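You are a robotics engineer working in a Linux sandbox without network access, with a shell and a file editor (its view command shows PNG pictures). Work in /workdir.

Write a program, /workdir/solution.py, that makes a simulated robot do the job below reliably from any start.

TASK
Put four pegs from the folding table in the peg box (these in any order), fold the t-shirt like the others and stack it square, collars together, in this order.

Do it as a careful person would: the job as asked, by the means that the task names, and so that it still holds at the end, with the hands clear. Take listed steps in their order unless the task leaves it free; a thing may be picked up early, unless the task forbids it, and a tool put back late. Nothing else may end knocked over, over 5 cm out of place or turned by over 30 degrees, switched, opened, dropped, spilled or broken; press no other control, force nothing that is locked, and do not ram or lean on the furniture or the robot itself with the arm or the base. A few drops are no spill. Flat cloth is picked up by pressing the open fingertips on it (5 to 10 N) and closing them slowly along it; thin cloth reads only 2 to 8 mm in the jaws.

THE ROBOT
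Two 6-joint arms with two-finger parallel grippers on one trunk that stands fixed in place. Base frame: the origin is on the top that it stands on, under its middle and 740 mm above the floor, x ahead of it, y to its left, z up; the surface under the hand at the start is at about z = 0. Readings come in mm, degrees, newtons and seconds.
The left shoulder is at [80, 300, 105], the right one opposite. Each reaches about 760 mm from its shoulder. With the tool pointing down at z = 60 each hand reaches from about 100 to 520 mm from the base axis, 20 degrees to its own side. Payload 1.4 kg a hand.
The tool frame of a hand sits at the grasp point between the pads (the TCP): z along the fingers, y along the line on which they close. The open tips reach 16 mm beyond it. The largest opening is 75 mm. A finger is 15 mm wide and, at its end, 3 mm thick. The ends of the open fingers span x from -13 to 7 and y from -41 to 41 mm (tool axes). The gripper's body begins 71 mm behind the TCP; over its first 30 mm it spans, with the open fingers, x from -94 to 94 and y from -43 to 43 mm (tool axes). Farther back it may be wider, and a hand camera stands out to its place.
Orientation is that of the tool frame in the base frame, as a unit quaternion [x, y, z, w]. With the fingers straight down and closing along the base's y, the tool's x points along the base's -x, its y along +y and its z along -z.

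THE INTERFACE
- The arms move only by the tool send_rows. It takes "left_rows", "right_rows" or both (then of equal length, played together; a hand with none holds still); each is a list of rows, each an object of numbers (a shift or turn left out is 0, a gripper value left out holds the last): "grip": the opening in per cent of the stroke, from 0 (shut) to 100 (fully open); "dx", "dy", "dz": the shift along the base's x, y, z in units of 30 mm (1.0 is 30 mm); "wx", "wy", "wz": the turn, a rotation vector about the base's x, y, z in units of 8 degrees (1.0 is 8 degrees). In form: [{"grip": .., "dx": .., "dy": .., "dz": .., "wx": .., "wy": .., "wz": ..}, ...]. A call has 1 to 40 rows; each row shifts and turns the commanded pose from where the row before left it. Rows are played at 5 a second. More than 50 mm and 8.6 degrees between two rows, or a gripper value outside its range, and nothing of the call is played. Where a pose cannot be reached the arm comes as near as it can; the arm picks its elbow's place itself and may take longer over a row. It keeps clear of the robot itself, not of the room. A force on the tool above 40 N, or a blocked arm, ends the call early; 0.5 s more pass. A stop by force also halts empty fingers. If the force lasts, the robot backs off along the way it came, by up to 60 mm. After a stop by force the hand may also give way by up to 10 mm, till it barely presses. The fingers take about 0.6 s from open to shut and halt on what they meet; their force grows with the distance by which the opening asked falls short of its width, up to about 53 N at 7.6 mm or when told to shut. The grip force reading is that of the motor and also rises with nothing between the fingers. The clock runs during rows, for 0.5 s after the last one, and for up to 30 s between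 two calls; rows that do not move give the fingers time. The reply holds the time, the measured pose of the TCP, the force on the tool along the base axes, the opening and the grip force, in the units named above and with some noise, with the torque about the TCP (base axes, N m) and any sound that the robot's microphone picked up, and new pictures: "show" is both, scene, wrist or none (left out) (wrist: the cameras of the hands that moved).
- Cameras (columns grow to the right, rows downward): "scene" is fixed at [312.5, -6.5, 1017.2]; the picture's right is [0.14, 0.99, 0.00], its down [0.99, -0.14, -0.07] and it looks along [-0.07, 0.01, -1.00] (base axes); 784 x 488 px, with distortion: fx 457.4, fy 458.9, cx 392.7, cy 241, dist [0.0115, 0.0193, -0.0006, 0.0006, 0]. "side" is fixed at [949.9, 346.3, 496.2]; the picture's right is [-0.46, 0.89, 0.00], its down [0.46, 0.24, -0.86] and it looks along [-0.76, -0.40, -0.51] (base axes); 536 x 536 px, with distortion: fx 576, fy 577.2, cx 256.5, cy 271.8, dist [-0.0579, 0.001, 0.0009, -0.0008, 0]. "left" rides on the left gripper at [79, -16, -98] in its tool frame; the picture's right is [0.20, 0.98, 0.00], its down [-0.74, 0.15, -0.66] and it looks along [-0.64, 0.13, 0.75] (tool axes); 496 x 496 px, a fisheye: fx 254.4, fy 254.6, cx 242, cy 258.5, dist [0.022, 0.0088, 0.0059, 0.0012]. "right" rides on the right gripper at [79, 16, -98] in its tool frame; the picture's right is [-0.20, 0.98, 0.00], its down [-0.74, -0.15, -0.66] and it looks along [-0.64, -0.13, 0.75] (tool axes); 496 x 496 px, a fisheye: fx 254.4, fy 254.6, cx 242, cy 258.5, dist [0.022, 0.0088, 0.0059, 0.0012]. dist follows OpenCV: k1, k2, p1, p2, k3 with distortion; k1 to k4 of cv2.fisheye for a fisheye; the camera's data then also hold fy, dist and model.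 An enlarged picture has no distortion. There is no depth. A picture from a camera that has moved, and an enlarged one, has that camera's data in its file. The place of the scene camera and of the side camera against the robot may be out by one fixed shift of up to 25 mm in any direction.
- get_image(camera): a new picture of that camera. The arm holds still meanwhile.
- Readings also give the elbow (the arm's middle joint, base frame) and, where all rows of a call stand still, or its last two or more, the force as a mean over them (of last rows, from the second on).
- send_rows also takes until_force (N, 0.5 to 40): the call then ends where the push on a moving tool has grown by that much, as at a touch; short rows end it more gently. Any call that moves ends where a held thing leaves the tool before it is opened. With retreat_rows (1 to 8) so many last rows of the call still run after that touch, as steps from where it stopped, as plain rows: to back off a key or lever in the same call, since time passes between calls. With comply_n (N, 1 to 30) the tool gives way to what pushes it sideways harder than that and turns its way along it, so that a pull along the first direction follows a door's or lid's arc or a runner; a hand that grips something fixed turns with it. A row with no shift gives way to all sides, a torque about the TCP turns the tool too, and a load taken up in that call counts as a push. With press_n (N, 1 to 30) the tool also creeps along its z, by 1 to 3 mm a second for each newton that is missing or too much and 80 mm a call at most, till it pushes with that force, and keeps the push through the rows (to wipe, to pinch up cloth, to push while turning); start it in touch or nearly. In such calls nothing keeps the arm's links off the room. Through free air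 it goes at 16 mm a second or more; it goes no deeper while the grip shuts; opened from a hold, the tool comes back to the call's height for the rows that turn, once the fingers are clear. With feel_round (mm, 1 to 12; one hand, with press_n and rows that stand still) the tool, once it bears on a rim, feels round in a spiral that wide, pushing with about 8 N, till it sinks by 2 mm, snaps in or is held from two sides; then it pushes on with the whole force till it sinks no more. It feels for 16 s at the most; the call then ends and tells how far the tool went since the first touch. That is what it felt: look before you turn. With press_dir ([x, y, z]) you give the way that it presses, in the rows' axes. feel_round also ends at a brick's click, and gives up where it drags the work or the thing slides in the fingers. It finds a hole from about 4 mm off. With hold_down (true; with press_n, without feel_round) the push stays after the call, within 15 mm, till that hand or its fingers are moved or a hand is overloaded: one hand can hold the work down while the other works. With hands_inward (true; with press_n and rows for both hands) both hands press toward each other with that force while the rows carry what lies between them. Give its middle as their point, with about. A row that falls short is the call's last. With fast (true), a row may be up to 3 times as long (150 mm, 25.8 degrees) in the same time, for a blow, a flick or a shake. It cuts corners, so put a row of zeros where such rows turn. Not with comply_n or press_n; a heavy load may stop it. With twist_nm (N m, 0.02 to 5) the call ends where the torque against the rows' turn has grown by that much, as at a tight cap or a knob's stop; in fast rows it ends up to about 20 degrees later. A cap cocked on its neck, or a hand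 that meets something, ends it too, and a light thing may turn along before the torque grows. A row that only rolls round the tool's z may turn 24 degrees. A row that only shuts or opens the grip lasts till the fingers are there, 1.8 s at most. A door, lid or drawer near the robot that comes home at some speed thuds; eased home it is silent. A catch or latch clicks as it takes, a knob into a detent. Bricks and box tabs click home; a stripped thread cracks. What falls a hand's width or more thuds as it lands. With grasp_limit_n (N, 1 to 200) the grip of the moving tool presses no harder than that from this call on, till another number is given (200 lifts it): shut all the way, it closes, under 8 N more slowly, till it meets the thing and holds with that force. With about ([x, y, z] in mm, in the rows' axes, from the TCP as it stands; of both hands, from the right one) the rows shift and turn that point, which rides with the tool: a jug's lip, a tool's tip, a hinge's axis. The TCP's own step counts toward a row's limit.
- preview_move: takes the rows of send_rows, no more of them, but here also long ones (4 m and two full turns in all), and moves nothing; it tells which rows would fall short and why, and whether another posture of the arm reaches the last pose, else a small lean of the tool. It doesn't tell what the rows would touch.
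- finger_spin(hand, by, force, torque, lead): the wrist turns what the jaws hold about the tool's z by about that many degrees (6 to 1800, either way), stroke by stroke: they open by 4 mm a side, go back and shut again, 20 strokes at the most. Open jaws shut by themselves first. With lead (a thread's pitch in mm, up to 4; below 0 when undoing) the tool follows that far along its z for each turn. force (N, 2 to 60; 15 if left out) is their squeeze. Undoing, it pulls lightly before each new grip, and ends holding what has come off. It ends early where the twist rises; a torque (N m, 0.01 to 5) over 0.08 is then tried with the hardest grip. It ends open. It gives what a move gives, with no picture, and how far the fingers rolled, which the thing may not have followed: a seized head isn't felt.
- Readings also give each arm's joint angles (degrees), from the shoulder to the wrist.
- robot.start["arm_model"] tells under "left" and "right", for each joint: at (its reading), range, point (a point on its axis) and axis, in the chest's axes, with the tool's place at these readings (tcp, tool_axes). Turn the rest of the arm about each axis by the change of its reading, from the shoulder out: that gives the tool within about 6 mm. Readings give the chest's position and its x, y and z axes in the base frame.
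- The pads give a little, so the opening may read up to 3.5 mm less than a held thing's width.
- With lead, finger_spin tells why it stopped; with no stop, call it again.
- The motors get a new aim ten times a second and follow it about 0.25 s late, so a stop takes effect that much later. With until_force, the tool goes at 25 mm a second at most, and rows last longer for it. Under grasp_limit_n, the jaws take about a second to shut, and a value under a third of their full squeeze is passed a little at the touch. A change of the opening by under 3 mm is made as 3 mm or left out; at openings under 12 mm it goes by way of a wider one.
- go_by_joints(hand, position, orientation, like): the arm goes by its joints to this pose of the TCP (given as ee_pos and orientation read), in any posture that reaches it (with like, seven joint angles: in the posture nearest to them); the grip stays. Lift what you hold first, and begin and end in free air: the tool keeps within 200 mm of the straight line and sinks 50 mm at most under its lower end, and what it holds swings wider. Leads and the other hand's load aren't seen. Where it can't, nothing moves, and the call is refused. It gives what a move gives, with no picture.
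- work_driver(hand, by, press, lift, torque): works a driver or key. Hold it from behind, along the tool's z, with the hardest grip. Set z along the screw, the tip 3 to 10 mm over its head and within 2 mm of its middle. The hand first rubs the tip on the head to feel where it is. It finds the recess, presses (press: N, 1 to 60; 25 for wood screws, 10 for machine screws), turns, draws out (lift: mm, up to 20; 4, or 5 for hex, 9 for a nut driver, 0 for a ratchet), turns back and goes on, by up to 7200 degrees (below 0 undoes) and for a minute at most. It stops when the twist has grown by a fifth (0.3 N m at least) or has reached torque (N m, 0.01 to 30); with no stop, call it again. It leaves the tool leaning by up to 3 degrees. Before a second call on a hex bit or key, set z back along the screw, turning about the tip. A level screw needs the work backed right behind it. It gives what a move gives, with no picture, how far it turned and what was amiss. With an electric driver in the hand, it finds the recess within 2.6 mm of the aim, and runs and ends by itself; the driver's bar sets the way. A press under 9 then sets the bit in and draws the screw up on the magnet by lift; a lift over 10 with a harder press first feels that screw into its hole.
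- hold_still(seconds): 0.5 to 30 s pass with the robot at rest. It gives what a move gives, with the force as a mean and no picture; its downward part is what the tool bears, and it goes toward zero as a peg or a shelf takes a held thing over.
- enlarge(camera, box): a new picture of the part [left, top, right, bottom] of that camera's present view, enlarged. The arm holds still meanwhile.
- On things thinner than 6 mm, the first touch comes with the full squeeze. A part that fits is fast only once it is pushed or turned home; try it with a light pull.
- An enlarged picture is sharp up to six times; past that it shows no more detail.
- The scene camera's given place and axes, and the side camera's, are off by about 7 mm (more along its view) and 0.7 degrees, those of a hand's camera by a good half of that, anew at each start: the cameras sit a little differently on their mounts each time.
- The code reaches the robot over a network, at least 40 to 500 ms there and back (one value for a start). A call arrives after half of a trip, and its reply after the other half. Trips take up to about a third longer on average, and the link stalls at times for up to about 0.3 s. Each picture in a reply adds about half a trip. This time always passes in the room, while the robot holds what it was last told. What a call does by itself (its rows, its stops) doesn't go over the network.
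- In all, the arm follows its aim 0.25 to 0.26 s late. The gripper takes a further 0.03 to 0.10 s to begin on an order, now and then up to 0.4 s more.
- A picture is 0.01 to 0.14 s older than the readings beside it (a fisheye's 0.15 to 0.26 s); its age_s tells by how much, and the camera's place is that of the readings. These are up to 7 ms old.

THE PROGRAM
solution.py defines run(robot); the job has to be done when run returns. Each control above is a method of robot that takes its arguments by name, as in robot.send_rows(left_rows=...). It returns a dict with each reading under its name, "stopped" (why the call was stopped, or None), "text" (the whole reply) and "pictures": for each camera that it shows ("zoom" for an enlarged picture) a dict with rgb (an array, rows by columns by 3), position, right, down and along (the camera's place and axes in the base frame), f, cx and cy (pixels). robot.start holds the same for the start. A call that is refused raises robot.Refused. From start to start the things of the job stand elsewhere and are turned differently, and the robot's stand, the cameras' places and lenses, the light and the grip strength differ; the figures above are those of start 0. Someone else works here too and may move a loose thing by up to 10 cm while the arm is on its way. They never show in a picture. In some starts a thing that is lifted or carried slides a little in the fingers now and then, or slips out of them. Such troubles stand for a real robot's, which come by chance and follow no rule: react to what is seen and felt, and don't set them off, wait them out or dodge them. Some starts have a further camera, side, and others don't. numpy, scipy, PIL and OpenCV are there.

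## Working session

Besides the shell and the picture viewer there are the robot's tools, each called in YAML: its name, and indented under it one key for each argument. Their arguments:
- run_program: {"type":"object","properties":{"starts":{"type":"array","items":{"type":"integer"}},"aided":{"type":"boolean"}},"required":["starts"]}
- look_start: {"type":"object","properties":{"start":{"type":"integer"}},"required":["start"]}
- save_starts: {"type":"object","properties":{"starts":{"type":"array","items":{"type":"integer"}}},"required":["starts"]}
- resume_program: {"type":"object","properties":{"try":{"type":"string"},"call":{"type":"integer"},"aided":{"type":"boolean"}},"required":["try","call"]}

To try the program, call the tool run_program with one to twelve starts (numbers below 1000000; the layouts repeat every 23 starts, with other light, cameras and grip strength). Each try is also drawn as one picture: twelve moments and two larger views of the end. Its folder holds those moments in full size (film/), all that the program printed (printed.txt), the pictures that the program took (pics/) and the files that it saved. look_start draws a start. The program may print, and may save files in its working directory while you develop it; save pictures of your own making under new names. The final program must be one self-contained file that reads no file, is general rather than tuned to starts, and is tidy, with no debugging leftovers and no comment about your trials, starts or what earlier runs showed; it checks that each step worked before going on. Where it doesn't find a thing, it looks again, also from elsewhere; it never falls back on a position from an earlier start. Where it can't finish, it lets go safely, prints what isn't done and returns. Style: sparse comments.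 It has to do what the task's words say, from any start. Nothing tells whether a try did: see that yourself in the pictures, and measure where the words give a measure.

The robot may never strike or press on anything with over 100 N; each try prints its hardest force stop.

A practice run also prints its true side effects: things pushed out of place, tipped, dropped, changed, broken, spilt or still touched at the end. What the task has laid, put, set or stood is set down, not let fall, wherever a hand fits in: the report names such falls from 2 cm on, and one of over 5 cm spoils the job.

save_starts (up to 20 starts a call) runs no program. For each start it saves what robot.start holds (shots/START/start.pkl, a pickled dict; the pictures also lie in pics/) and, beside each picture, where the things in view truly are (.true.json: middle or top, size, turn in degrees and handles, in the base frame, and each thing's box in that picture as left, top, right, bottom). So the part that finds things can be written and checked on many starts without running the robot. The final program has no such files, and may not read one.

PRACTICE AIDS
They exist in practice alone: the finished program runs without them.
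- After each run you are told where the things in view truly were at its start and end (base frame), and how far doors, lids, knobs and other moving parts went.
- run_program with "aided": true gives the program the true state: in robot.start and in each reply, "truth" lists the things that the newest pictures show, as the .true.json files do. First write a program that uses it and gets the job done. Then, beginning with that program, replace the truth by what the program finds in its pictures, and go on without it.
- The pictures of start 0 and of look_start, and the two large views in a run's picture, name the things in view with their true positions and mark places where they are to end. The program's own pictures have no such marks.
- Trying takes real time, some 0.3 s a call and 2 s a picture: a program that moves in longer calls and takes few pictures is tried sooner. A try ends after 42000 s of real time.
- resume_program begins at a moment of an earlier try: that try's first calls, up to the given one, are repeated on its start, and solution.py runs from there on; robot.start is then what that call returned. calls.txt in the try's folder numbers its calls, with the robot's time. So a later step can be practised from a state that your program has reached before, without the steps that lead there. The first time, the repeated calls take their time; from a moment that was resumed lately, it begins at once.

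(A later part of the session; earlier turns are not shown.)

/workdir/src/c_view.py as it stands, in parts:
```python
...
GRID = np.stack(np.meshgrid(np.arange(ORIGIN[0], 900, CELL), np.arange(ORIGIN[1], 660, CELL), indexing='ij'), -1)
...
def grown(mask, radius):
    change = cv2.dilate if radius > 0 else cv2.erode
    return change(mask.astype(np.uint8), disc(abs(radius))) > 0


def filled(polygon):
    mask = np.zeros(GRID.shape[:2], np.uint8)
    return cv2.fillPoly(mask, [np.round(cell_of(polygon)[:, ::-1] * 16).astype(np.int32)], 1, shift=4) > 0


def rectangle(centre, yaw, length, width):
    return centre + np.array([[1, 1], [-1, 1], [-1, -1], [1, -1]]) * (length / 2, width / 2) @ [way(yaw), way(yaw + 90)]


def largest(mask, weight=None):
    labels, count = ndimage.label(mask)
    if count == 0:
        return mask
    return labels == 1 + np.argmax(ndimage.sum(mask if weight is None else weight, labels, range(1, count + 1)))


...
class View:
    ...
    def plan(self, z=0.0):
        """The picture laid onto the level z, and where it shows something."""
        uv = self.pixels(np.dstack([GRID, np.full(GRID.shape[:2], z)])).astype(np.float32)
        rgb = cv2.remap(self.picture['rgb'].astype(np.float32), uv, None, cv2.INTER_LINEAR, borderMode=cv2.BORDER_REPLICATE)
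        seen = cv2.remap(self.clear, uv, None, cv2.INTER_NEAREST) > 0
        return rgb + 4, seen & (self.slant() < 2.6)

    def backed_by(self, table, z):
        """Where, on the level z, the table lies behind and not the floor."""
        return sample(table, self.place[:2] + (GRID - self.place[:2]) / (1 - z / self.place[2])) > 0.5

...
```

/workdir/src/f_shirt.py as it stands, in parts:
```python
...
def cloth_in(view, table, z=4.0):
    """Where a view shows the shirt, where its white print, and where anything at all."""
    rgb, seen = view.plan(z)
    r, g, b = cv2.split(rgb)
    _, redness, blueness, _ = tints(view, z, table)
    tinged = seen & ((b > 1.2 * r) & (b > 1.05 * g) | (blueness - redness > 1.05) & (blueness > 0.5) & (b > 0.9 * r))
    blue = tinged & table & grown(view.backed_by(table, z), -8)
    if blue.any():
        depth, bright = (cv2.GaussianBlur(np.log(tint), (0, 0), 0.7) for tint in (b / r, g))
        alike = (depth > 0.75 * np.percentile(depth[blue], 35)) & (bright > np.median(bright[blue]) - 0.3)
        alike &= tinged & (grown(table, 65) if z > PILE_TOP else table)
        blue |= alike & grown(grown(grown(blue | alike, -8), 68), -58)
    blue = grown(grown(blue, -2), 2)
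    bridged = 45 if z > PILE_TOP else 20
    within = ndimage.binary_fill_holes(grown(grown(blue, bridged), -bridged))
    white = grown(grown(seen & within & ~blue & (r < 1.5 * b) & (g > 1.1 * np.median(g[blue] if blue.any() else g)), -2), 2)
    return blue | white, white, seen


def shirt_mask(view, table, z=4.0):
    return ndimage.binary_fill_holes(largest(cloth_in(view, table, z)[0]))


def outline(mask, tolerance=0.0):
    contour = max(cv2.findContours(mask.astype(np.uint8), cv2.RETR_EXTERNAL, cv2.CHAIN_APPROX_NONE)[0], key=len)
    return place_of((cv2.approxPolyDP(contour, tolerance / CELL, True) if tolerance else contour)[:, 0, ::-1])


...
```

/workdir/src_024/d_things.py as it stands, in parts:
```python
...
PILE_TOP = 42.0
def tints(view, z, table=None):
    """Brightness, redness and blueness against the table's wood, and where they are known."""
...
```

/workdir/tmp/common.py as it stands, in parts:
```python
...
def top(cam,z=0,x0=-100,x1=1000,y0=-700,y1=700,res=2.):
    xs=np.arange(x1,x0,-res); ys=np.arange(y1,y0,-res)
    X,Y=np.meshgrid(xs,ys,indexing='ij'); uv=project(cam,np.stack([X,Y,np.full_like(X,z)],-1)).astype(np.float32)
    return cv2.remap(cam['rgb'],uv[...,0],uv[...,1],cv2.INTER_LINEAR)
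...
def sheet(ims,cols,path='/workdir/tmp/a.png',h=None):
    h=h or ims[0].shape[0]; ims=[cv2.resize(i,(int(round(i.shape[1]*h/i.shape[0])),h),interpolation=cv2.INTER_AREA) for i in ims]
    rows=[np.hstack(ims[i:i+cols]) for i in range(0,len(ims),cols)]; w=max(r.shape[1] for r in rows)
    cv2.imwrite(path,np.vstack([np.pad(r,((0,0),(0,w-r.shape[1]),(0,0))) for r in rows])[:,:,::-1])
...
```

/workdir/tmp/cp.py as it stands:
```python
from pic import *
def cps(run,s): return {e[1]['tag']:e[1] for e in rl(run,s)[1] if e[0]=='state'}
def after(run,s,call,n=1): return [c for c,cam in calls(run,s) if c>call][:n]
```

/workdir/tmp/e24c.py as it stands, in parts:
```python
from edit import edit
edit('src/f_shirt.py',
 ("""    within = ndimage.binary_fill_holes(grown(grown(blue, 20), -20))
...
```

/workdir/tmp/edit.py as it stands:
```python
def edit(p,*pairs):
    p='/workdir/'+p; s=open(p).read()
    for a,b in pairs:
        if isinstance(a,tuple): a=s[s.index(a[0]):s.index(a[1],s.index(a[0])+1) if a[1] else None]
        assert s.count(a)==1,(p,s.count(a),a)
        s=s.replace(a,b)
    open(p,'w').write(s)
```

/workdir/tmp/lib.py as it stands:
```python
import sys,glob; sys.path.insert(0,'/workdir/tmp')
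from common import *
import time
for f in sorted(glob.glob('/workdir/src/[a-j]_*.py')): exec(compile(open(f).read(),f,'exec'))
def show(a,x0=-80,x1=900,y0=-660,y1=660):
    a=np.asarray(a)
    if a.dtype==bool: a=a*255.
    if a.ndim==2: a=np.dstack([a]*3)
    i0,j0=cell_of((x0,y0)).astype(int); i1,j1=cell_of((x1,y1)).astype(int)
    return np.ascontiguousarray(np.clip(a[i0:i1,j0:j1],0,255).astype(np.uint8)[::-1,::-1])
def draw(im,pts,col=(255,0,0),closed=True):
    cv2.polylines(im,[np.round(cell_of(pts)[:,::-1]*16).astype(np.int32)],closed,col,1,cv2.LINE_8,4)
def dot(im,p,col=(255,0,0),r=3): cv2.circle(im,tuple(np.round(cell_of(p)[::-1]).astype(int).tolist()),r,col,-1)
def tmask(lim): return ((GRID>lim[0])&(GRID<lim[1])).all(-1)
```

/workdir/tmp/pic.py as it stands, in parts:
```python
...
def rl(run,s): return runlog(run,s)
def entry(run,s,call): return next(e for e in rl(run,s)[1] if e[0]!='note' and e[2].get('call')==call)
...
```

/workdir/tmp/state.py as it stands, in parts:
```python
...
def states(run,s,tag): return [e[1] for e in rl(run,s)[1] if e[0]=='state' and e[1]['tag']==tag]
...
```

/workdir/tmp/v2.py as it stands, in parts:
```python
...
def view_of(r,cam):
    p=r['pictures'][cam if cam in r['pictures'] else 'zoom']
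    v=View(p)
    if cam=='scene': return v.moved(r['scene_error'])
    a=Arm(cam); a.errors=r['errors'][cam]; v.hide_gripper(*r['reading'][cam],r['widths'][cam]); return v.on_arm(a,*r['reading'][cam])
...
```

View /workdir/tmp/a.png

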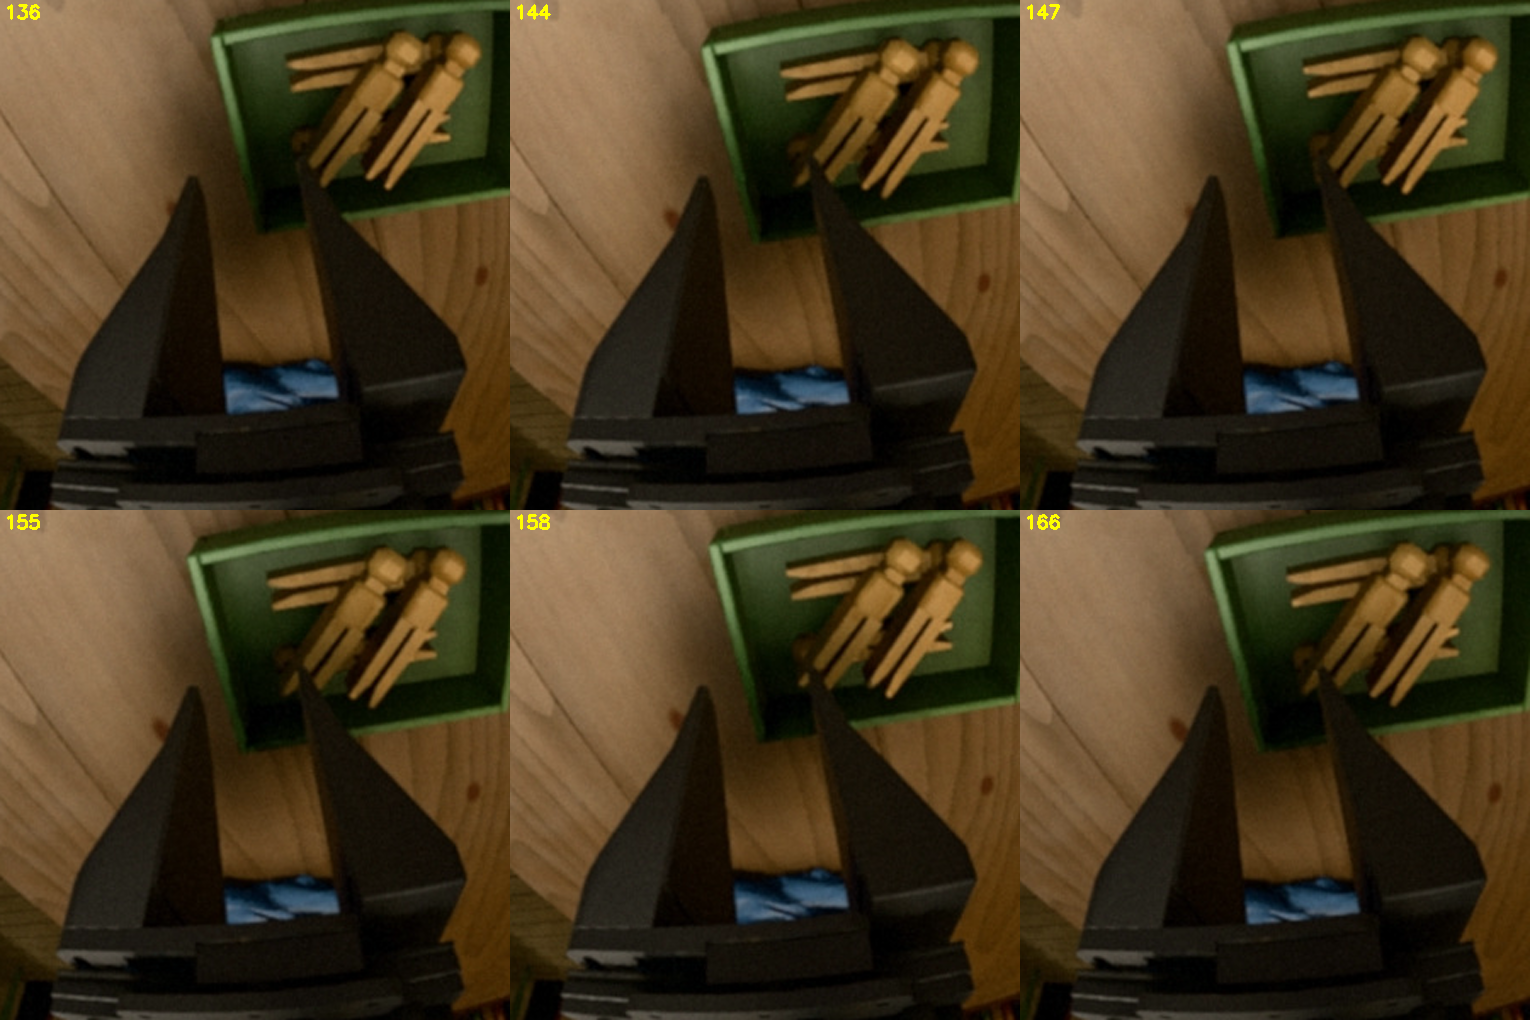

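```bash
cd /workdir; cat > tmp/v25b.py <<'E'
from pic import *
run,s='024',166
for e in rl(run,s)[1]:
    if e[0]!='note' and 100<=e[2].get('call',0)<=146 and e[0]=='send_rows' and 'right_rows' in e[1]:
        r=e[2]; print(r['call'],np.round(r['right_ee_pos']),np.round(r['right_ft_force'],1),np.round(r['right_torque'],2),r['right_width'],np.round(r['right_orientation'],2),r['stopped'])
e=entry(run,s,136)
for t in e[2]['truth']: print({k:v for k,v in t.items() if k in('name','middle','top','size','turn')})
E
python3 tmp/v25b.py; sed -n 95,190p src/a_kin.py
```

```text
100 [ 128. -567.  187.] [-0.4  4.8 -5.4] [-0.02 -0.03 -0.03] 22.0 [ 0.64  0.76 -0.05  0.06] None
124 [ 480. -130.  104.] [ 0.1  0.1 -0.1] [-0.04  0.   -0.01] 32.0 [-0.57  0.82  0.07  0.08] None
126 [ 478. -130.   49.] [-0.7  0.6  0.4] [-0.02  0.01  0.01] 32.0 [-0.57  0.82  0.08  0.06] None
127 [ 480. -131.   79.] [-1.  -0.4 -1.5] [ 0.   -0.11 -0.03] 32.0 [-0.57  0.82  0.08  0.06] None
128 [ 469. -130.   47.] [2.9 0.8 0.9] [-0.01  0.    0.02] 32.0 [-0.57  0.82  0.08  0.06] None
129 [ 469. -130.   47.] [-0.3  0.6 -0.5] [ 0.04 -0.06  0.  ] 4.7 [-0.57  0.82  0.08  0.06] None
130 [ 219. -135.   47.] [0.2 0.3 0.8] [ 0.07 -0.03  0.03] 4.7 [-0.64  0.76  0.08  0.05] None
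131 [ 218. -134.   47.] [0.6 0.7 0.3] [ 0.05 -0.09  0.02] 21.6 [-0.64  0.76  0.07  0.05] None
132 [ 218. -136.   98.] [-1.2  0.7 -1.2] [-0.01 -0.03  0.01] 21.6 [-0.64  0.76  0.07  0.05] None
135 [ 344. -158.  107.] [1.5 0.6 0.8] [-0.02  0.02  0.  ] 31.7 [-0.64  0.76 -0.02 -0.07] None
137 [ 343. -158.   53.] [-0.3  0.8  1.3] [-0.04  0.03  0.03] 31.7 [-0.64  0.76 -0.02 -0.07] None
138 [ 343. -159.   79.] [-1.8 -1.1 -2.8] [ 0.03 -0.09  0.  ] 31.7 [-0.64  0.76 -0.02 -0.07] None
139 [ 352. -158.   54.] [0.3 0.1 0.8] [-0.03  0.02 -0.02] 31.7 [-0.64  0.76 -0.02 -0.07] None
140 [ 354. -158.   80.] [-1.8 -1.1 -2.8] [ 0.01 -0.06  0.  ] 31.7 [-0.64  0.76 -0.02 -0.07] None
141 [ 335. -157.   57.] [2.8 1.4 4.6] [ 0.04 -0.04  0.  ] 31.7 [-0.64  0.76 -0.02 -0.07] None
142 [ 335. -157.   79.] [-0.4 -1.3 -1.9] [ 0.01 -0.05  0.07] 31.7 [-0.64  0.76 -0.02 -0.08] None
143 [ 335. -158.  104.] [-0.4 -0.4 -1.1] [-0.01 -0.03  0.01] 31.7 [-0.64  0.76 -0.02 -0.07] None
146 [ 342. -160.  107.] [0.6 1.8 0.7] [-0.05 -0.02 -0.05] 31.7 [-0.64  0.77 -0.02 -0.07] None
{'name': 'peg', 'size': [80.0, 16.0, 16.0]}
{'name': 'peg box inside', 'top': [282.0, -126.0, 5.0], 'size': [124.0, 84.0]}
{'name': 'peg', 'size': [80.0, 16.0, 16.0]}
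{'name': 'peg', 'size': [80.0, 16.0, 16.0]}
{'name': 'peg', 'size': [80.0, 16.0, 16.0]}
{'name': 'blue t-shirt'}
{'name': 'peg box', 'size': [140.0, 100.0, 40.0]}
{'name': 'folded yellow t-shirt', 'size': [189.0, 229.0, 21.0]}
{'name': 'folded red t-shirt', 'size': [189.0, 229.0, 21.0]}
    return 16 * down[2] + 6 * abs(down[0]) + (opening / 2 + 2) * abs(down[1])


def fingertips(w, opening):
    return w[:3] + np.array([(0, opening / 2 + 2, 16), (0, -opening / 2 - 2, 16)]) @ attitude(w).T


class Arm:
    """Kinematics of one arm, with the measured errors of its joints, its camera mount and its place."""
    UPPER, FORE, WRIST, BEND = 264.1, 252.2, 74.1, 13.76
    TOOL = np.array([44.0, 0.0, 166.2])
    LOW = np.array([-148.0, -88, 30, -88, 2, -118])
    HIGH = np.array([173.0, 118, 175, 88, 178, 118])
    GRIPPER = np.array([(-44, 0, -130), *itertools.product((-72, -44, -16), (-22, 22), [-88]), (0, 0, -45), (0, 0, -15),
                        (0, 0, 8), (85, -17, -105), (50, -10, -115)], float)
    FINGERS = np.array([(x, y, z) for z, back, half in ((-20, -33, 9), (-40, -50, 13), (-60, -80, 17)) for x in (7, back) for y in (-half, half)])
    SHELL = np.vstack([FINGERS, list(itertools.product((-94, -67, -40, -12, 15), (-43, 0, 43), (-71, -101))),
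                       (79, -16, -98) + 17 * np.vstack([np.eye(3), -np.eye(3)])])
    RADII = np.array([42] * 4 + [47] * 4 + [40] * 7 + [44] * 2 + [35] + [20] * 6 + [16, 14, 10, 19, 10], float)

    def __init__(self, hand):
        self.side = SIDE[hand]
        self.base = np.array([60.0, 300.0 * self.side])
        self.errors = np.zeros(18)
        self.fence = np.array([2000.0, 2000.0])

    def joints(self, p, R):
        w = p - R @ self.TOOL - at(self.base, 105.0)
        az = math.atan2(w[1], w[0])
        out = np.array([math.cos(az), math.sin(az), 0.0])
        z = R[:, 2]
        pitch = (math.atan2(z @ out, z[2]) + 1) % (2 * math.pi) - 1
        swing = math.asin(max(-1.0, min(1.0, z[1] * out[0] - z[0] * out[1])))
        r = math.hypot(w[0], w[1]) - 20 - self.WRIST * math.sin(pitch)
        h = w[2] - self.WRIST * math.cos(pitch)
        c = max(-1.0, min(1.0, (r * r + h * h - self.UPPER ** 2 - self.FORE ** 2) / (2 * self.UPPER * self.FORE)))
        elbow = math.acos(c)
        q2 = math.degrees(math.atan2(r, h) - math.atan2(self.FORE * math.sin(elbow), self.UPPER + self.FORE * c))
        q3 = math.degrees(elbow) + self.BEND
        x0 = out * math.cos(pitch) - UP * math.sin(pitch)
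        roll = math.atan2(-R[:, 1] @ x0, R[:, 0] @ x0)
        return np.array([-self.side * math.degrees(az), q2, q3, math.degrees(pitch) - q2 - q3,
                         90 + self.side * math.degrees(swing), -self.side * math.degrees(roll)])

    def links(self, q):
        """Upper arm, forearm and wrist link as (up, out) vectors."""
        return np.array([self.UPPER * way(q[1]), self.FORE * way(q[1] + q[2] - self.BEND), self.WRIST * way(sum(q[1:4]))])

    def pose(self, q):
        up, out = self.links(q).sum(0)
        az = -self.side * q[0]
        R = rot_z(az) @ rot_y(sum(q[1:4])) @ rot_x(self.side * (90 - q[4])) @ rot_z(-self.side * q[5])
        return at(self.base + (20 + out) * way(az), 105 + up) + R @ self.TOOL, R

    def slack(self, q):
        """True less read joint angles: fixed offsets, and sag that grows with the lever."""
        levers = np.cumsum((self.links(q)[:, 1] * (1, 1, 1.8))[::-1])[::-1]
        slack = self.errors[:6].copy()
        slack[1:4] += self.errors[6:9] * (levers - (300, 150, 60)) / 300
        return slack

    def true_pose(self, p, R):
        q = self.joints(p, R)
        nominal, true = self.pose(q), self.pose(q + self.slack(q))
        return p + true[0] - nominal[0] + self.errors[15:], true[1] @ nominal[1].T @ R

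    def order(self, w):
        """The pose to command so that the tool truly comes to a waypoint."""
        q = self.joints(w[:3] - self.errors[15:], attitude(w))
        return self.pose(q - self.slack(q - self.slack(q)))

    def margin(self, w):
        q = self.joints(w[:3] - self.errors[15:], attitude(w))
        if q[2] < self.BEND + 1:
            return -99.0
        q = q - self.slack(q)
        return min((q - self.LOW).min(), (self.HIGH - q).min())

    def spheres(self, w):
        """Centres of the balls of RADII that stand for the arm at a waypoint."""
        p, R = self.order(w)
        q = self.joints(p, R)
        elbow, wrist, head = np.cumsum(self.links(q), 0)
        knee, motor = elbow + 60 * way(q[1] + q[2] - 90), way(sum(q[1:4]) - 90)
        up, out = np.array([*np.linspace((0, 0), elbow, 6)[1:5], elbow, elbow, knee, knee, *np.linspace(knee, wrist, 7)[1:],
                            head, head + 30 * motor, head + 58 * motor]).T
        aside = np.r_[[0] * 4, [-22, 22] * 2, [0] * 9]
        arm = np.c_[self.base + np.c_[20 + out, aside] @ rot_z(self.side * q[0])[:2, :2], 105 + up]
        return np.vstack([arm, p + self.GRIPPER * (1, self.side, 1) @ R.T])

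    def shell(self, w):
        """Points on the gripper's body and camera."""
        return w[:3] + self.SHELL * (1, self.side, 1) @ attitude(w).T

    def sweep(self, path):
        """The arm's spheres at the waypoints of a path and between them."""
```

```bash
cd /workdir; for s in 160 161 164 167 171 174 175 179 182; do echo == $s; awk '/^on pile/{f=1} f&&/^(pile at|on pile|floor)/' runs/024_start$s/log.txt | cut -c1-110; done
```

```text
== 160
on pile [[520.0, 6.5], 5.89] [-12.6, -2.7] 2.26 -3.66 19.3
pile at [506.9, 2.0] 8.9 230.73 170.07 [[520.0, 6.5], 5.89]
pile at [506.8, 1.9] 8.87 230.55 170.08 [[520.0, 6.5], 5.89]
floor 4.23
pile at [610.8, 11.5] 157.23 232.31 167.82 [[614.9, 7.4], -22.64]
floor 4.54
pile at [687.0, -50.8] 135.58 234.48 169.12 [[686.6, -63.2], -54.28]
floor -5.38
pile at [701.2, -71.0] 128.13 234.38 169.72 [[710.8, -80.3], -54.93]
on pile [[711.5, -80.2], -54.89] [-13.5, -4.4] 2.55 -4.21 23.48
== 161
on pile [[504.4, 18.3], 11.28] [-10.6, 2.6] -0.47 -7.17 16.89
pile at [493.4, 19.2] 10.63 235.57 197.79 [[504.4, 18.3], 11.28]
pile at [493.5, 19.2] 10.64 235.68 197.79 [[504.4, 18.3], 11.28]
floor 3.05
pile at [477.1, 113.2] 10.65 234.98 197.55 [[485.9, 111.5], 11.28]
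floor -3.55
pile at [437.5, 254.7] 21.6 235.79 197.36 [[459.7, 254.6], 11.29]
floor 10.03
floor 2.06
pile at [448.4, 353.6] 169.72 233.23 196.22 [[450.1, 351.0], -6.25]
on pile [[459.3, 348.7], -9.64] [-11.4, 2.4] -1.11 -7.51 17.46
== 164
on pile [[503.2, -5.6], 11.03] [-6.5, 3.4] -1.04 -5.25 12.26
pile at [498.1, -4.6] 8.31 232.4 202.44 [[503.2, -5.6], 11.03]
pile at [498.1, -4.5] 8.33 232.39 202.43 [[503.2, -5.6], 11.03]
floor 0.64
pile at [447.0, 121.0] 24.22 230.26 197.78 [[428.6, 118.8], 32.8]
floor -0.8
pile at [385.0, 259.7] 29.64 258.45 211.88 [[386.5, 250.7], 26.93]
floor 1.82
pile at [354.9, 355.7] 179.3 242.96 219.76 [[360.5, 350.9], 3.86]
floor 6.59
floor 2.01
pile at [353.5, 322.2] 161.94 234.93 218.25 [[362.4, 299.0], -14.48]
on pile [[361.5, 318.0], -15.35] [-8.6, -11.1] -5.73 -6.53 26.18
== 167
on pile [[470.3, -28.5], 2.55] [-11.1, 0.3] 0.3 -6.34 16.53
pile at [460.2, -28.7] 4.99 234.61 177.92 [[470.3, -28.5], 2.55]
pile at [460.2, -28.7] 4.9 234.47 177.81 [[470.3, -28.5], 2.55]
floor 7.51
floor 2.11
pile at [457.9, -6.0] 10.6 234.84 178.04 [[464.6, -4.2], 6.21]
floor -0.44
pile at [442.7, 87.4] 7.3 233.72 176.88 [[439.9, 85.9], 8.16]
floor 2.93
pile at [421.2, 175.5] 21.58 233.84 177.46 [[418.8, 176.7], 19.11]
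floor -2.23
pile at [406.0, 223.4] 11.85 232.99 176.91 [[408.4, 228.7], 10.89]
on pile [[416.0, 224.7], 9.4] [-10.9, 0.6] 1.1 -6.61 17.81
== 171
on pile [[489.0, -19.1], -3.69] [-0.4, -0.1] -1.3 -6.39 6.53
pile at [488.8, -18.3] 176.28 231.4 182.12 [[489.0, -19.1], -3.69]
pile at [488.8, -18.3] 176.32 231.39 181.89 [[489.0, -19.1], -3.69]
floor 6.97
floor 1.17
pile at [540.6, 56.7] 140.56 229.13 178.93 [[532.0, 65.7], -32.15]
floor 7.99
floor 1.59
pile at [631.3, -54.2] 114.24 229.66 178.09 [[633.0, -55.6], -61.16]
floor -0.5
pile at [650.5, -97.5] 95.24 226.07 175.98 [[654.0, -104.6], -82.23]
floor 1.6
pile at [703.3, -104.7] 70.85 225.86 176.84 [[704.7, -100.6], -101.23]
on pile [[700.2, -111.3], -109.12] [-5.8, 1.1] -0.42 -6.97 7.76
== 174
on pile [[464.9, 17.0], -4.36] [-1.8, 2.0] 4.77 -5.74 13.03
pile at [462.7, 18.2] 180.12 216.65 193.96 [[464.9, 17.0], -4.36]
pile at [462.7, 18.2] 180.12 216.66 193.96 [[464.9, 17.0], -4.36]
floor 0.16
pile at [450.1, 103.6] 26.94 222.43 191.54 [[434.1, 106.9], 24.14]
floor -0.57
pile at [396.0, 199.6] -3.89 258.89 188.03 [[376.9, 227.2], 22.46]
floor 40.9
floor 40.38
floor -2.09
pile at [335.4, 134.7] 170.6 218.84 193.54 [[358.7, 111.8], -22.62]
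floor 8.71
floor 1.47
pile at [350.9, 203.4] 170.11 221.59 194.17 [[350.5, 186.6], -13.88]
floor 4.96
pile at [356.2, 268.4] 0.82 219.62 192.69 [[371.0, 253.8], -6.12]
on pile [[358.4, 267.3], -3.66] [-0.6, -0.4] 5.27 7.09 12.08
== 175
on pile [[478.0, 18.9], 9.49] [-6.2, -6.5] 3.41 -6.5 15.34
pile at [472.3, 13.0] 11.19 221.64 184.27 [[478.0, 18.9], 9.49]
pile at [472.4, 12.9] 11.26 221.48 184.07 [[478.0, 18.9], 9.49]
floor 5.72
pile at [453.4, 159.2] 8.66 222.01 186.01 [[454.0, 161.8], 9.56]
floor 1.01
pile at [444.0, 209.9] 20.71 223.97 188.68 [[448.8, 218.8], 15.21]
floor 3.87
pile at [406.8, 347.5] 13.77 224.39 190.56 [[401.4, 353.8], 19.01]
floor 3.76
pile at [393.1, 446.0] 12.01 219.89 189.21 [[392.3, 446.6], 12.07]
on pile [[398.7, 452.0], 10.3] [-7.8, -9.1] -0.15 -4.26 9.7
== 179
on pile [[465.3, 31.4], 2.17] [-3.8, -2.6] -0.23 -6.16 9.51
pile at [464.0, 31.2] 2.5 215.53 202.01 [[465.3, 31.4], 2.17]
pile at [464.1, 31.3] 2.57 215.54 202.1 [[465.3, 31.4], 2.17]
floor 4.05
pile at [455.8, 84.3] 16.51 215.82 203.29 [[450.8, 84.5], 10.48]
floor 1.06
pile at [421.1, 162.4] 37.78 217.1 203.6 [[419.4, 172.0], 30.42]
floor -0.3
pile at [371.3, 240.7] 20.43 216.38 206.43 [[361.9, 236.8], 23.2]
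floor 4.22
pile at [330.5, 321.2] 12.54 216.13 208.98 [[326.3, 324.3], 20.09]
floor 4.85
pile at [314.9, 372.5] 0.4 220.46 205.95 [[315.6, 374.2], 3.95]
on pile [[322.2, 372.7], 0.07] [-7.2, -2.6] 0.4 1.79 14.05
== 182
on pile [[507.8, 13.5], 1.39] [-11.6, 1.9] 1.24 -6.92 15.92
pile at [494.3, 14.5] 2.3 233.1 190.49 [[507.8, 13.5], 1.39]
pile at [494.4, 14.5] 2.29 233.17 190.49 [[507.8, 13.5], 1.39]
floor 2.69
pile at [480.1, 96.9] 18.28 232.81 188.75 [[493.8, 107.5], 15.64]
floor 2.18
pile at [449.0, 235.3] 22.95 233.54 188.17 [[472.2, 243.1], 17.37]
floor -1.92
pile at [480.8, 249.0] 27.76 234.6 188.02 [[484.8, 249.3], 25.8]
floor 0.71
pile at [473.2, 263.3] 24.62 234.29 188.06 [[479.4, 274.6], 23.1]
on pile [[486.1, 267.5], 23.72] [-12.1, 2.5] 0.66 -7.63 16.43
```

```bash
cd /workdir; cat tmp/v24c.py; cat tmp/state.py | head -60; cat tmp/v2.py | head -30
```

```text
from state import *
import sys
def over(run,s,c,box,z):
    im=top(run,s,c,box,z,1.4); e=entry(run,s,c); v=view_of(e[2],e[1]['camera']); st=states(run,s,'heap')[0]
    m=shirt_mask(v,tmask(st['limits']),z); seen=v.plan(z)[1]
    for k,col in((m,(255,0,0)),(seen,(0,255,0))):
        q=outline(k); cv2.polylines(im,[(np.c_[box[3]-q[:,1],box[1]-q[:,0]]/1.4).astype(np.int32)],True,col,1)
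    return im
ims=[over('024',174,c,(130,650,-30,490),46) for c in(343,345,348,370)]+[top('024',174,c,(80,600,-200,320),8,1.4) for c,_ in calls('024',174) if 268<c<315][:8]
sheet(ims,4)
from cp import *
import lib
class _Robot:
    class Refused(Exception): pass
def states(run,s,tag): return [e[1] for e in rl(run,s)[1] if e[0]=='state' and e[1]['tag']==tag]
def masks(run,s):
    out=[];c=0
    for e in rl(run,s)[1]:
        if e[0]=='note' and e[1][0]=='mask': out.append((c,np.unpackbits(e[1][1])[:GRID[...,0].size].reshape(GRID.shape[:2]).astype(bool)))
        elif e[0]not in('note','state'): c=e[2]['call']
    return out
def restore(run,s,st):
    lib.note=lambda *a:None
    r=_Robot(); r.start=rl(run,s)[0]; rig=Rig(r); rig.scene_error=st['scene_error']
    for h in HANDS: rig.arms[h].errors=st['errors'][h]
    rig.aim=dict(st['aim']); rig.sent=dict(st['sent']); rig.can_follow=lambda p:True
    b=Bench(rig); b.limits=st['limits']; b.table=tmask(b.limits); b.pile=st['pile']; b.box=st['box']; b.box_home=st['box_home']
    c=Stacker.__new__(Stacker); c.bench,c.rig=b,rig; c.frame=c.laid=Frame(*st['frame']); c.stage,c.held=st['stage'],st['held']; c.misses=0; c.print_shows=False
    c.size=np.array(b.pile[2:])+(3,2); c.patience=2; c.pile=Pile(b); c.pile.home=Frame(*st['home']); c.pile.rest=Frame(*st['rest'])
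    return c
from lib import *
def view_of(r,cam):
    p=r['pictures'][cam if cam in r['pictures'] else 'zoom']
    v=View(p)
    if cam=='scene': return v.moved(r['scene_error'])
    a=Arm(cam); a.errors=r['errors'][cam]; v.hide_gripper(*r['reading'][cam],r['widths'][cam]); return v.on_arm(a,*r['reading'][cam])
if __name__=='__main__':
  ims=[]
  for s in (0,3,4,13,19,21):
    st,L=runlog('007',s)
    k=[i for i,l in enumerate(L) if l[0]=='note' and l[1][0]=='pile'][-1]; pile=L[k][1][2]
    n,kw,r=L[k-1]; v=view_of(r,kw['camera']); im=np.clip(v.plan(34)[0],0,255).astype(np.uint8).copy()
    draw(im,rectangle(*pile)); c=pile[0]
    ims.append(label(cv2.resize(show(im,c[0]-170,c[0]+170,c[1]-170,c[1]+170),(400,400)),s))
    t=[t for t in st['truth'] if 'yellow' in t['name']]; print(s,np.round(pile[0]),np.round(pile[1:]),t and (t[0]['centre'],t[0]['size'],t[0]['yaw']))
  for s in (0,3,4,13,19,21):
    st,L=runlog('007',s)
    n,kw,r=[l for l in L if l[0]=='get_image' and l[1]['camera']=='scene'][1]
    v=view_of(r,'scene'); im=np.clip(v.plan(8)[0],0,255).astype(np.uint8).copy()
    for p,rr in (((0,0),50),((60,300),35),((60,-300),35)): draw(im,np.array([np.array(p)+rr*way(a) for a in range(0,360,20)]))
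    ims.append(label(cv2.resize(show(im,-80,300,-380,380),(800,400)),s))
  sheet(ims[:6],6,'/workdir/tmp/a.png',300); sheet(ims[6:],3,'/workdir/tmp/b.png',300)
  cv2.imwrite('/workdir/tmp/a.png',np.vstack([cv2.imread('/workdir/tmp/a.png'),cv2.imread('/workdir/tmp/b.png')]))
```

```bash
cd /workdir; cat > tmp/v25c.py <<'E'
from state import *
import sys
def over(run,s,c,ctr,z=46):
    box=(ctr[0]-170,ctr[0]+170,ctr[1]-170,ctr[1]+170)
    im=top(run,s,c,box,z,1.1); e=entry(run,s,c); v=view_of(e[2],e[1]['camera']); st=states(run,s,'heap')[0]
    m=shirt_mask(v,tmask(st['limits']),z); seen=v.plan(z)[1]
    for k,col in((m,(255,0,0)),(seen,(0,255,0))):
        if k.any():
            q=outline(k); cv2.polylines(im,[(np.c_[box[3]-q[:,1],box[1]-q[:,0]]/1.1).astype(np.int32)],True,col,1)
    return im
def loaded(run,s):
    out=[];on=False;last=None
    for e in rl(run,s)[1]:
        if e[0] in('get_image','enlarge'): last=e[2]['call']
        if e[0]=='note':
            if e[1][0]=='on pile': on=True; out.append((last,e[1][1] if not hasattr(e[1][1],'origin') else e[1][1].origin))
            elif on and e[1][0]=='pile at': out.append((last,e[1][1]))
    return out
if __name__=='__main__':
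    ims=[]
    for s in(164,174,179):
        L=loaded('024',s); L=L[-5:]
        for c,ctr in L:
            ctr=np.array(ctr[0] if np.ndim(ctr[0]) else ctr,float)
            ims.append(over('024',s,c,ctr))
    sheet(ims,5)
E
python3 tmp/v25c.py
```

```text
Traceback (most recent call last):
  File "/workdir/tmp/v25c.py", line 24, in <module>
    ctr=np.array(ctr[0] if np.ndim(ctr[0]) else ctr,float)
ValueError: could not convert string to float: '<<run_path>.Frame object at 0x7fbdfccde3f0>'
```

View /workdir/tmp/a.png

```text
The path /workdir/tmp/a.png does not exist. Please provide a valid path.
```

```bash
cd /workdir; python3 - <<'E'
s=open('tmp/v25c.py').read()
s=s.replace("out.append((last,e[1][1] if not hasattr(e[1][1],'origin') else e[1][1].origin))","out.append((last,out[-1][1] if out else (480,0)))")
s=s.replace("ctr=np.array(ctr[0] if np.ndim(ctr[0]) else ctr,float)","ctr=np.array(ctr,float)")
open('tmp/v25c.py','w').write(s)
E
python3 tmp/v25c.py
```

```text
(no output)
```

View /workdir/tmp/a.png

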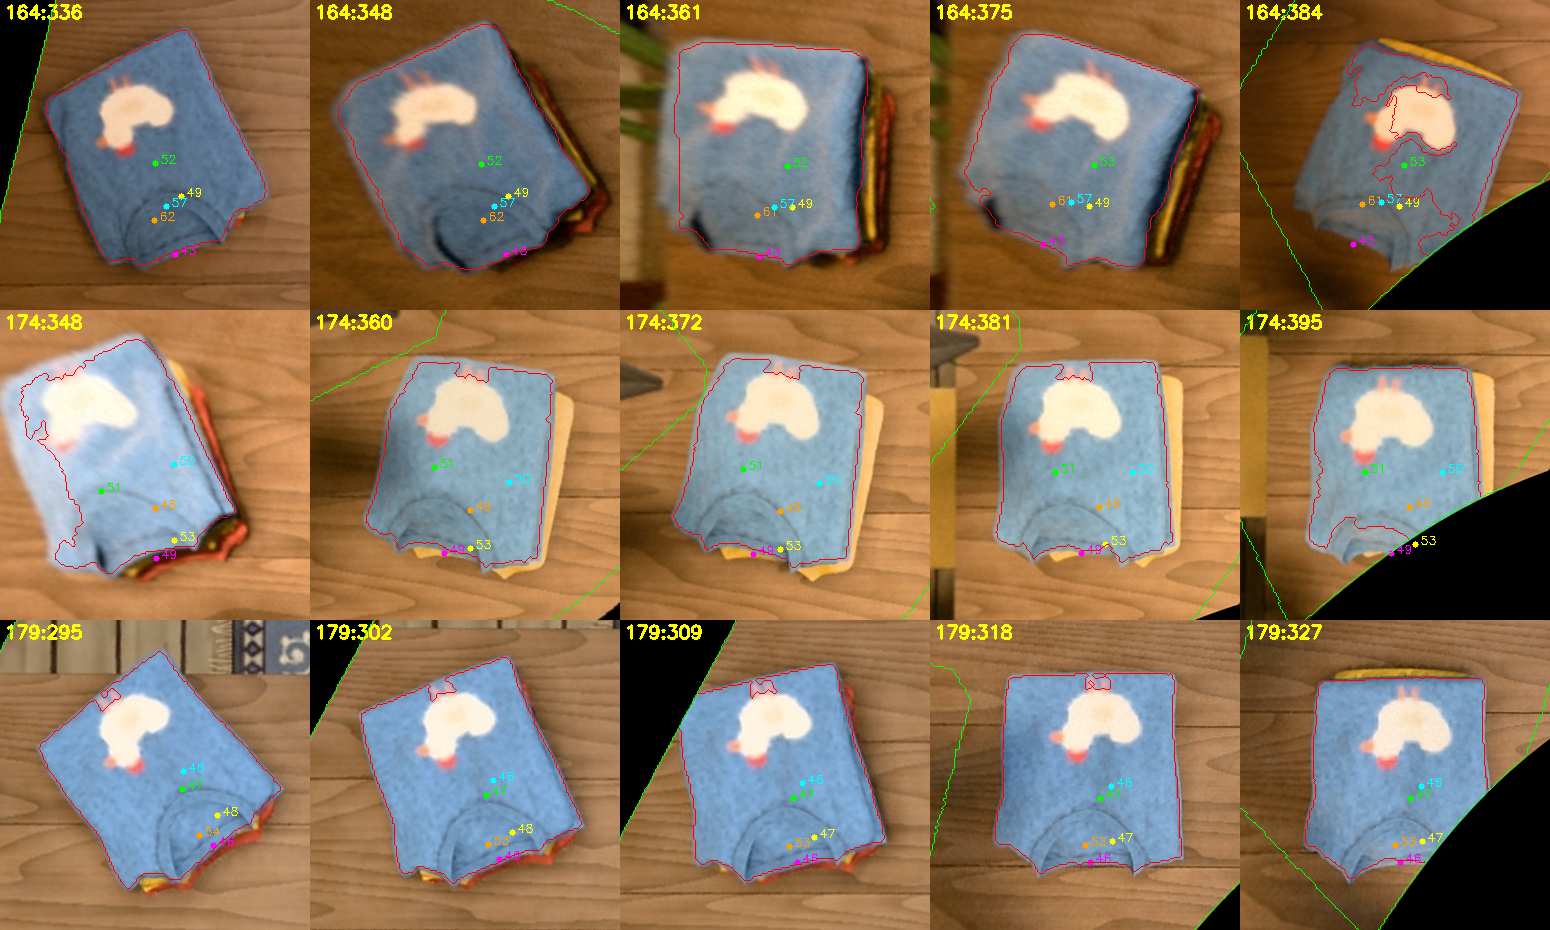

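```bash
cd /workdir; cat > tmp/v25d.py <<'E'
from state import *
for s,c,pts in((164,336,[(447,121)]),(164,348,[(385,260),(385,330)]),(164,384,[(330,380),(330,280),(420,330)]),(174,348,[(380,320),(330,300),(380,180)]),(174,395,[(360,240),(262,290)]),(179,327,[(320,320)])):
    e=entry('024',s,c); v=view_of(e[2],e[1]['camera']); st=states('024',s,'heap')[0]; T=tmask(st['limits'])
    rgb,seen=v.plan(46); br,re,bl,_=tints(v,46,T)
    print(s,c,e[0],e[1]['camera'],np.round(v.place))
    for p in pts:
        m=filled(rectangle(np.array(p,float),0,14,14)); print('   ',p,np.round(np.median(rgb[m],0)),[round(float(np.median(x[m])),2) for x in(br,re,bl,bl-re)])
E
python3 tmp/v25d.py
```

```text
164 336 get_image scene [ 392.   75. 1027.]
    (447, 121) [ 91. 115. 139.] [0.14, -0.59, 0.63, 1.22]
164 348 get_image right [278. -79. 325.]
    (385, 260) [102. 118. 135.] [0.36, -0.55, 0.8, 1.34]
    (385, 330) [123. 121. 128.] [0.39, -0.4, 0.71, 1.12]
164 384 get_image left [470. 200. 396.]
    (330, 380) [101. 107. 108.] [-0.08, -0.47, 0.49, 0.96]
    (330, 280) [108. 124. 133.] [0.06, -0.53, 0.56, 1.1]
    (420, 330) [115. 126. 132.] [0.07, -0.47, 0.53, 1.01]
174 348 get_image right [233. -93. 350.]
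    (380, 320) [203. 215. 233.] [0.48, -0.43, 0.56, 0.99]
    (330, 300) [196. 209. 226.] [0.45, -0.44, 0.56, 1.0]
    (380, 180) [172. 198. 225.] [0.4, -0.51, 0.61, 1.12]
174 395 get_image left [474. 178. 399.]
    (360, 240) [142. 174. 191.] [0.31, -0.55, 0.63, 1.18]
    (262, 290) [161. 164. 154.] [0.25, -0.37, 0.49, 0.87]
179 327 get_image left [447. 289. 388.]
    (320, 320) [128. 166. 203.] [0.32, -0.56, 0.56, 1.12]
```

```bash
cd /workdir; cp src/f_shirt.py tmp/f_old.py; cd tmp; python3 - <<'E'
from edit import edit
edit('src/f_shirt.py',
("""        depth, bright = (cv2.GaussianBlur(np.log(tint), (0, 0), 0.7) for tint in (b / r, g))
        alike = (depth > 0.75 * np.percentile(depth[blue], 35)) & (bright > np.median(bright[blue]) - 0.3)
        alike &= tinged & (grown(table, 65) if z > PILE_TOP else table)
        blue |= alike & grown(grown(grown(blue | alike, -8), 68), -58)
""",
"""        depth, bright, hue = (cv2.GaussianBlur(tint, (0, 0), 0.7) for tint in (np.log(b / r), np.log(g), blueness - redness))
        lit = bright > np.median(bright[blue]) - 0.3
        faint = seen & backed & lit & (blueness > 0.4) & (hue > max(0.82, 0.72 * np.median(hue[blue])))
        alike = tinged & lit & (depth > 0.75 * np.percentile(depth[blue], 35)) & (grown(table, 65) if z > PILE_TOP else table)
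        blue |= alike & grown(grown(grown(blue | alike, -8), 68), -58)
        blue = ndimage.binary_propagation(blue, mask=blue | faint & grown(grown(faint & ~blue, -2), 6))
"""),
("""    blue = tinged & table & grown(view.backed_by(table, z), -8)
""","""    backed = table & grown(view.backed_by(table, z), -8)
    blue = tinged & backed
"""))
E
cd ..; cat tmp/lib.py | head -20; cat tmp/col24c.py | head -40
```

```text
import sys,glob; sys.path.insert(0,'/workdir/tmp')
from common import *
import time
for f in sorted(glob.glob('/workdir/src/[a-j]_*.py')): exec(compile(open(f).read(),f,'exec'))
def show(a,x0=-80,x1=900,y0=-660,y1=660):
    a=np.asarray(a)
    if a.dtype==bool: a=a*255.
    if a.ndim==2: a=np.dstack([a]*3)
    i0,j0=cell_of((x0,y0)).astype(int); i1,j1=cell_of((x1,y1)).astype(int)
    return np.ascontiguousarray(np.clip(a[i0:i1,j0:j1],0,255).astype(np.uint8)[::-1,::-1])
def draw(im,pts,col=(255,0,0),closed=True):
    cv2.polylines(im,[np.round(cell_of(pts)[:,::-1]*16).astype(np.int32)],closed,col,1,cv2.LINE_8,4)
def dot(im,p,col=(255,0,0),r=3): cv2.circle(im,tuple(np.round(cell_of(p)[::-1]).astype(int).tolist()),r,col,-1)
def tmask(lim): return ((GRID>lim[0])&(GRID<lim[1])).all(-1)
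from state import *
import pickle,lib,sys,time
lib.note=lambda *a:None
D=pickle.load(open('tmp/edge.pkl','rb')); out=[]
for run,s,call,cam,c,lim,pic,place,axes,clear in D:
    rgb=cv2.imdecode(pic['rgb'],1); v=View(dict(pic,rgb=rgb),place,axes,np.unpackbits(clear)[:rgb[...,0].size].reshape(rgb.shape[:2]))
    m=shirt_mask(v,tmask(lim),48); P=Packet(m,0); out.append(f"{s}{cam[0]} {P.size.round().astype(int).tolist()} b{P.bulge:.0f} f{P.fill:.2f}")
print(' | '.join(out))
t=time.time(); n=0
for s in (160,167,179,181,171):
    st=states('024',s,'heap')[0]; T=tmask(st['limits']); o=[]
    for c,m in masks('024',s):
        e=entry('024',s,c)
        if e[0]!='enlarge': continue
        k=shirt_mask(view_of(e[2],e[1]['camera']),T,4); n+=1; o.append(int((k^m).sum()))
    print(s,o)
print((time.time()-t)/n)
```

```bash
cd /workdir; cat > tmp/v25e.py <<'E'
from state import *
import lib,sys,time,pickle
lib.note=lambda *a:None
new=cloth_in
G=dict(vars(lib)); exec(open('tmp/f_old.py').read(),G); old=G['cloth_in']
ims=[];n=0
for s in (160,161,164,167,168,171,174,175,179,181,182):
    st=states('024',s,'heap')[0]; T=tmask(st['limits']); L=rl('024',s)[1]
    first=next(i for i,e in enumerate(L) if e[0]=='state'); on=next((i for i,e in enumerate(L) if e[0]=='note' and e[1][0]=='laid'),10**9); o=[]
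    for i,e in enumerate(L):
        if i<first or e[0] not in('get_image','enlarge') or 'pictures' not in e[2] or not e[2]['pictures']: continue
        v=view_of(e[2],e[1]['camera']); z=50 if i>on else 4
        a=ndimage.binary_fill_holes(largest(old(v,T,z)[0])); b=ndimage.binary_fill_holes(largest(new(v,T,z)[0])); d=int((a^b).sum()); n+=1
        if d>120:
            o.append((e[2]['call'],d)); ctr=GRID[b].mean(0); R=260 if z==4 else 170
            box=(ctr[0]-R,ctr[0]+R,ctr[1]-R,ctr[1]+R); res=2*R/256
            im=top('024',s,e[2]['call'],box,z,res)
            for k,col in((a,(255,0,0)),(b,(0,255,0))):
                if k.any(): q=outline(k); cv2.polylines(im,[(np.c_[box[3]-q[:,1],box[1]-q[:,0]]/res).astype(np.int32)],True,col,1)
            ims.append((d,cv2.resize(im,(256,256))))
    print(s,o,flush=True)
print(n,len(ims)); ims.sort(key=lambda x:-x[0]); sheet([i for _,i in ims[:24]],6)
E
time python3 tmp/v25e.py
```

```text
160 []
161 []
164 [(155, 307), (161, 802), (345, 802), (384, 3873), (386, 238)]
167 []
168 []
171 []
174 [(323, 176), (345, 328), (348, 1616), (360, 232), (372, 141), (381, 178), (391, 252), (395, 603), (397, 134)]
175 [(303, 618)]
179 []
181 []
182 []
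474 15
real	7m54.084s
user	6m50.637s
sys	0m43.963s
```

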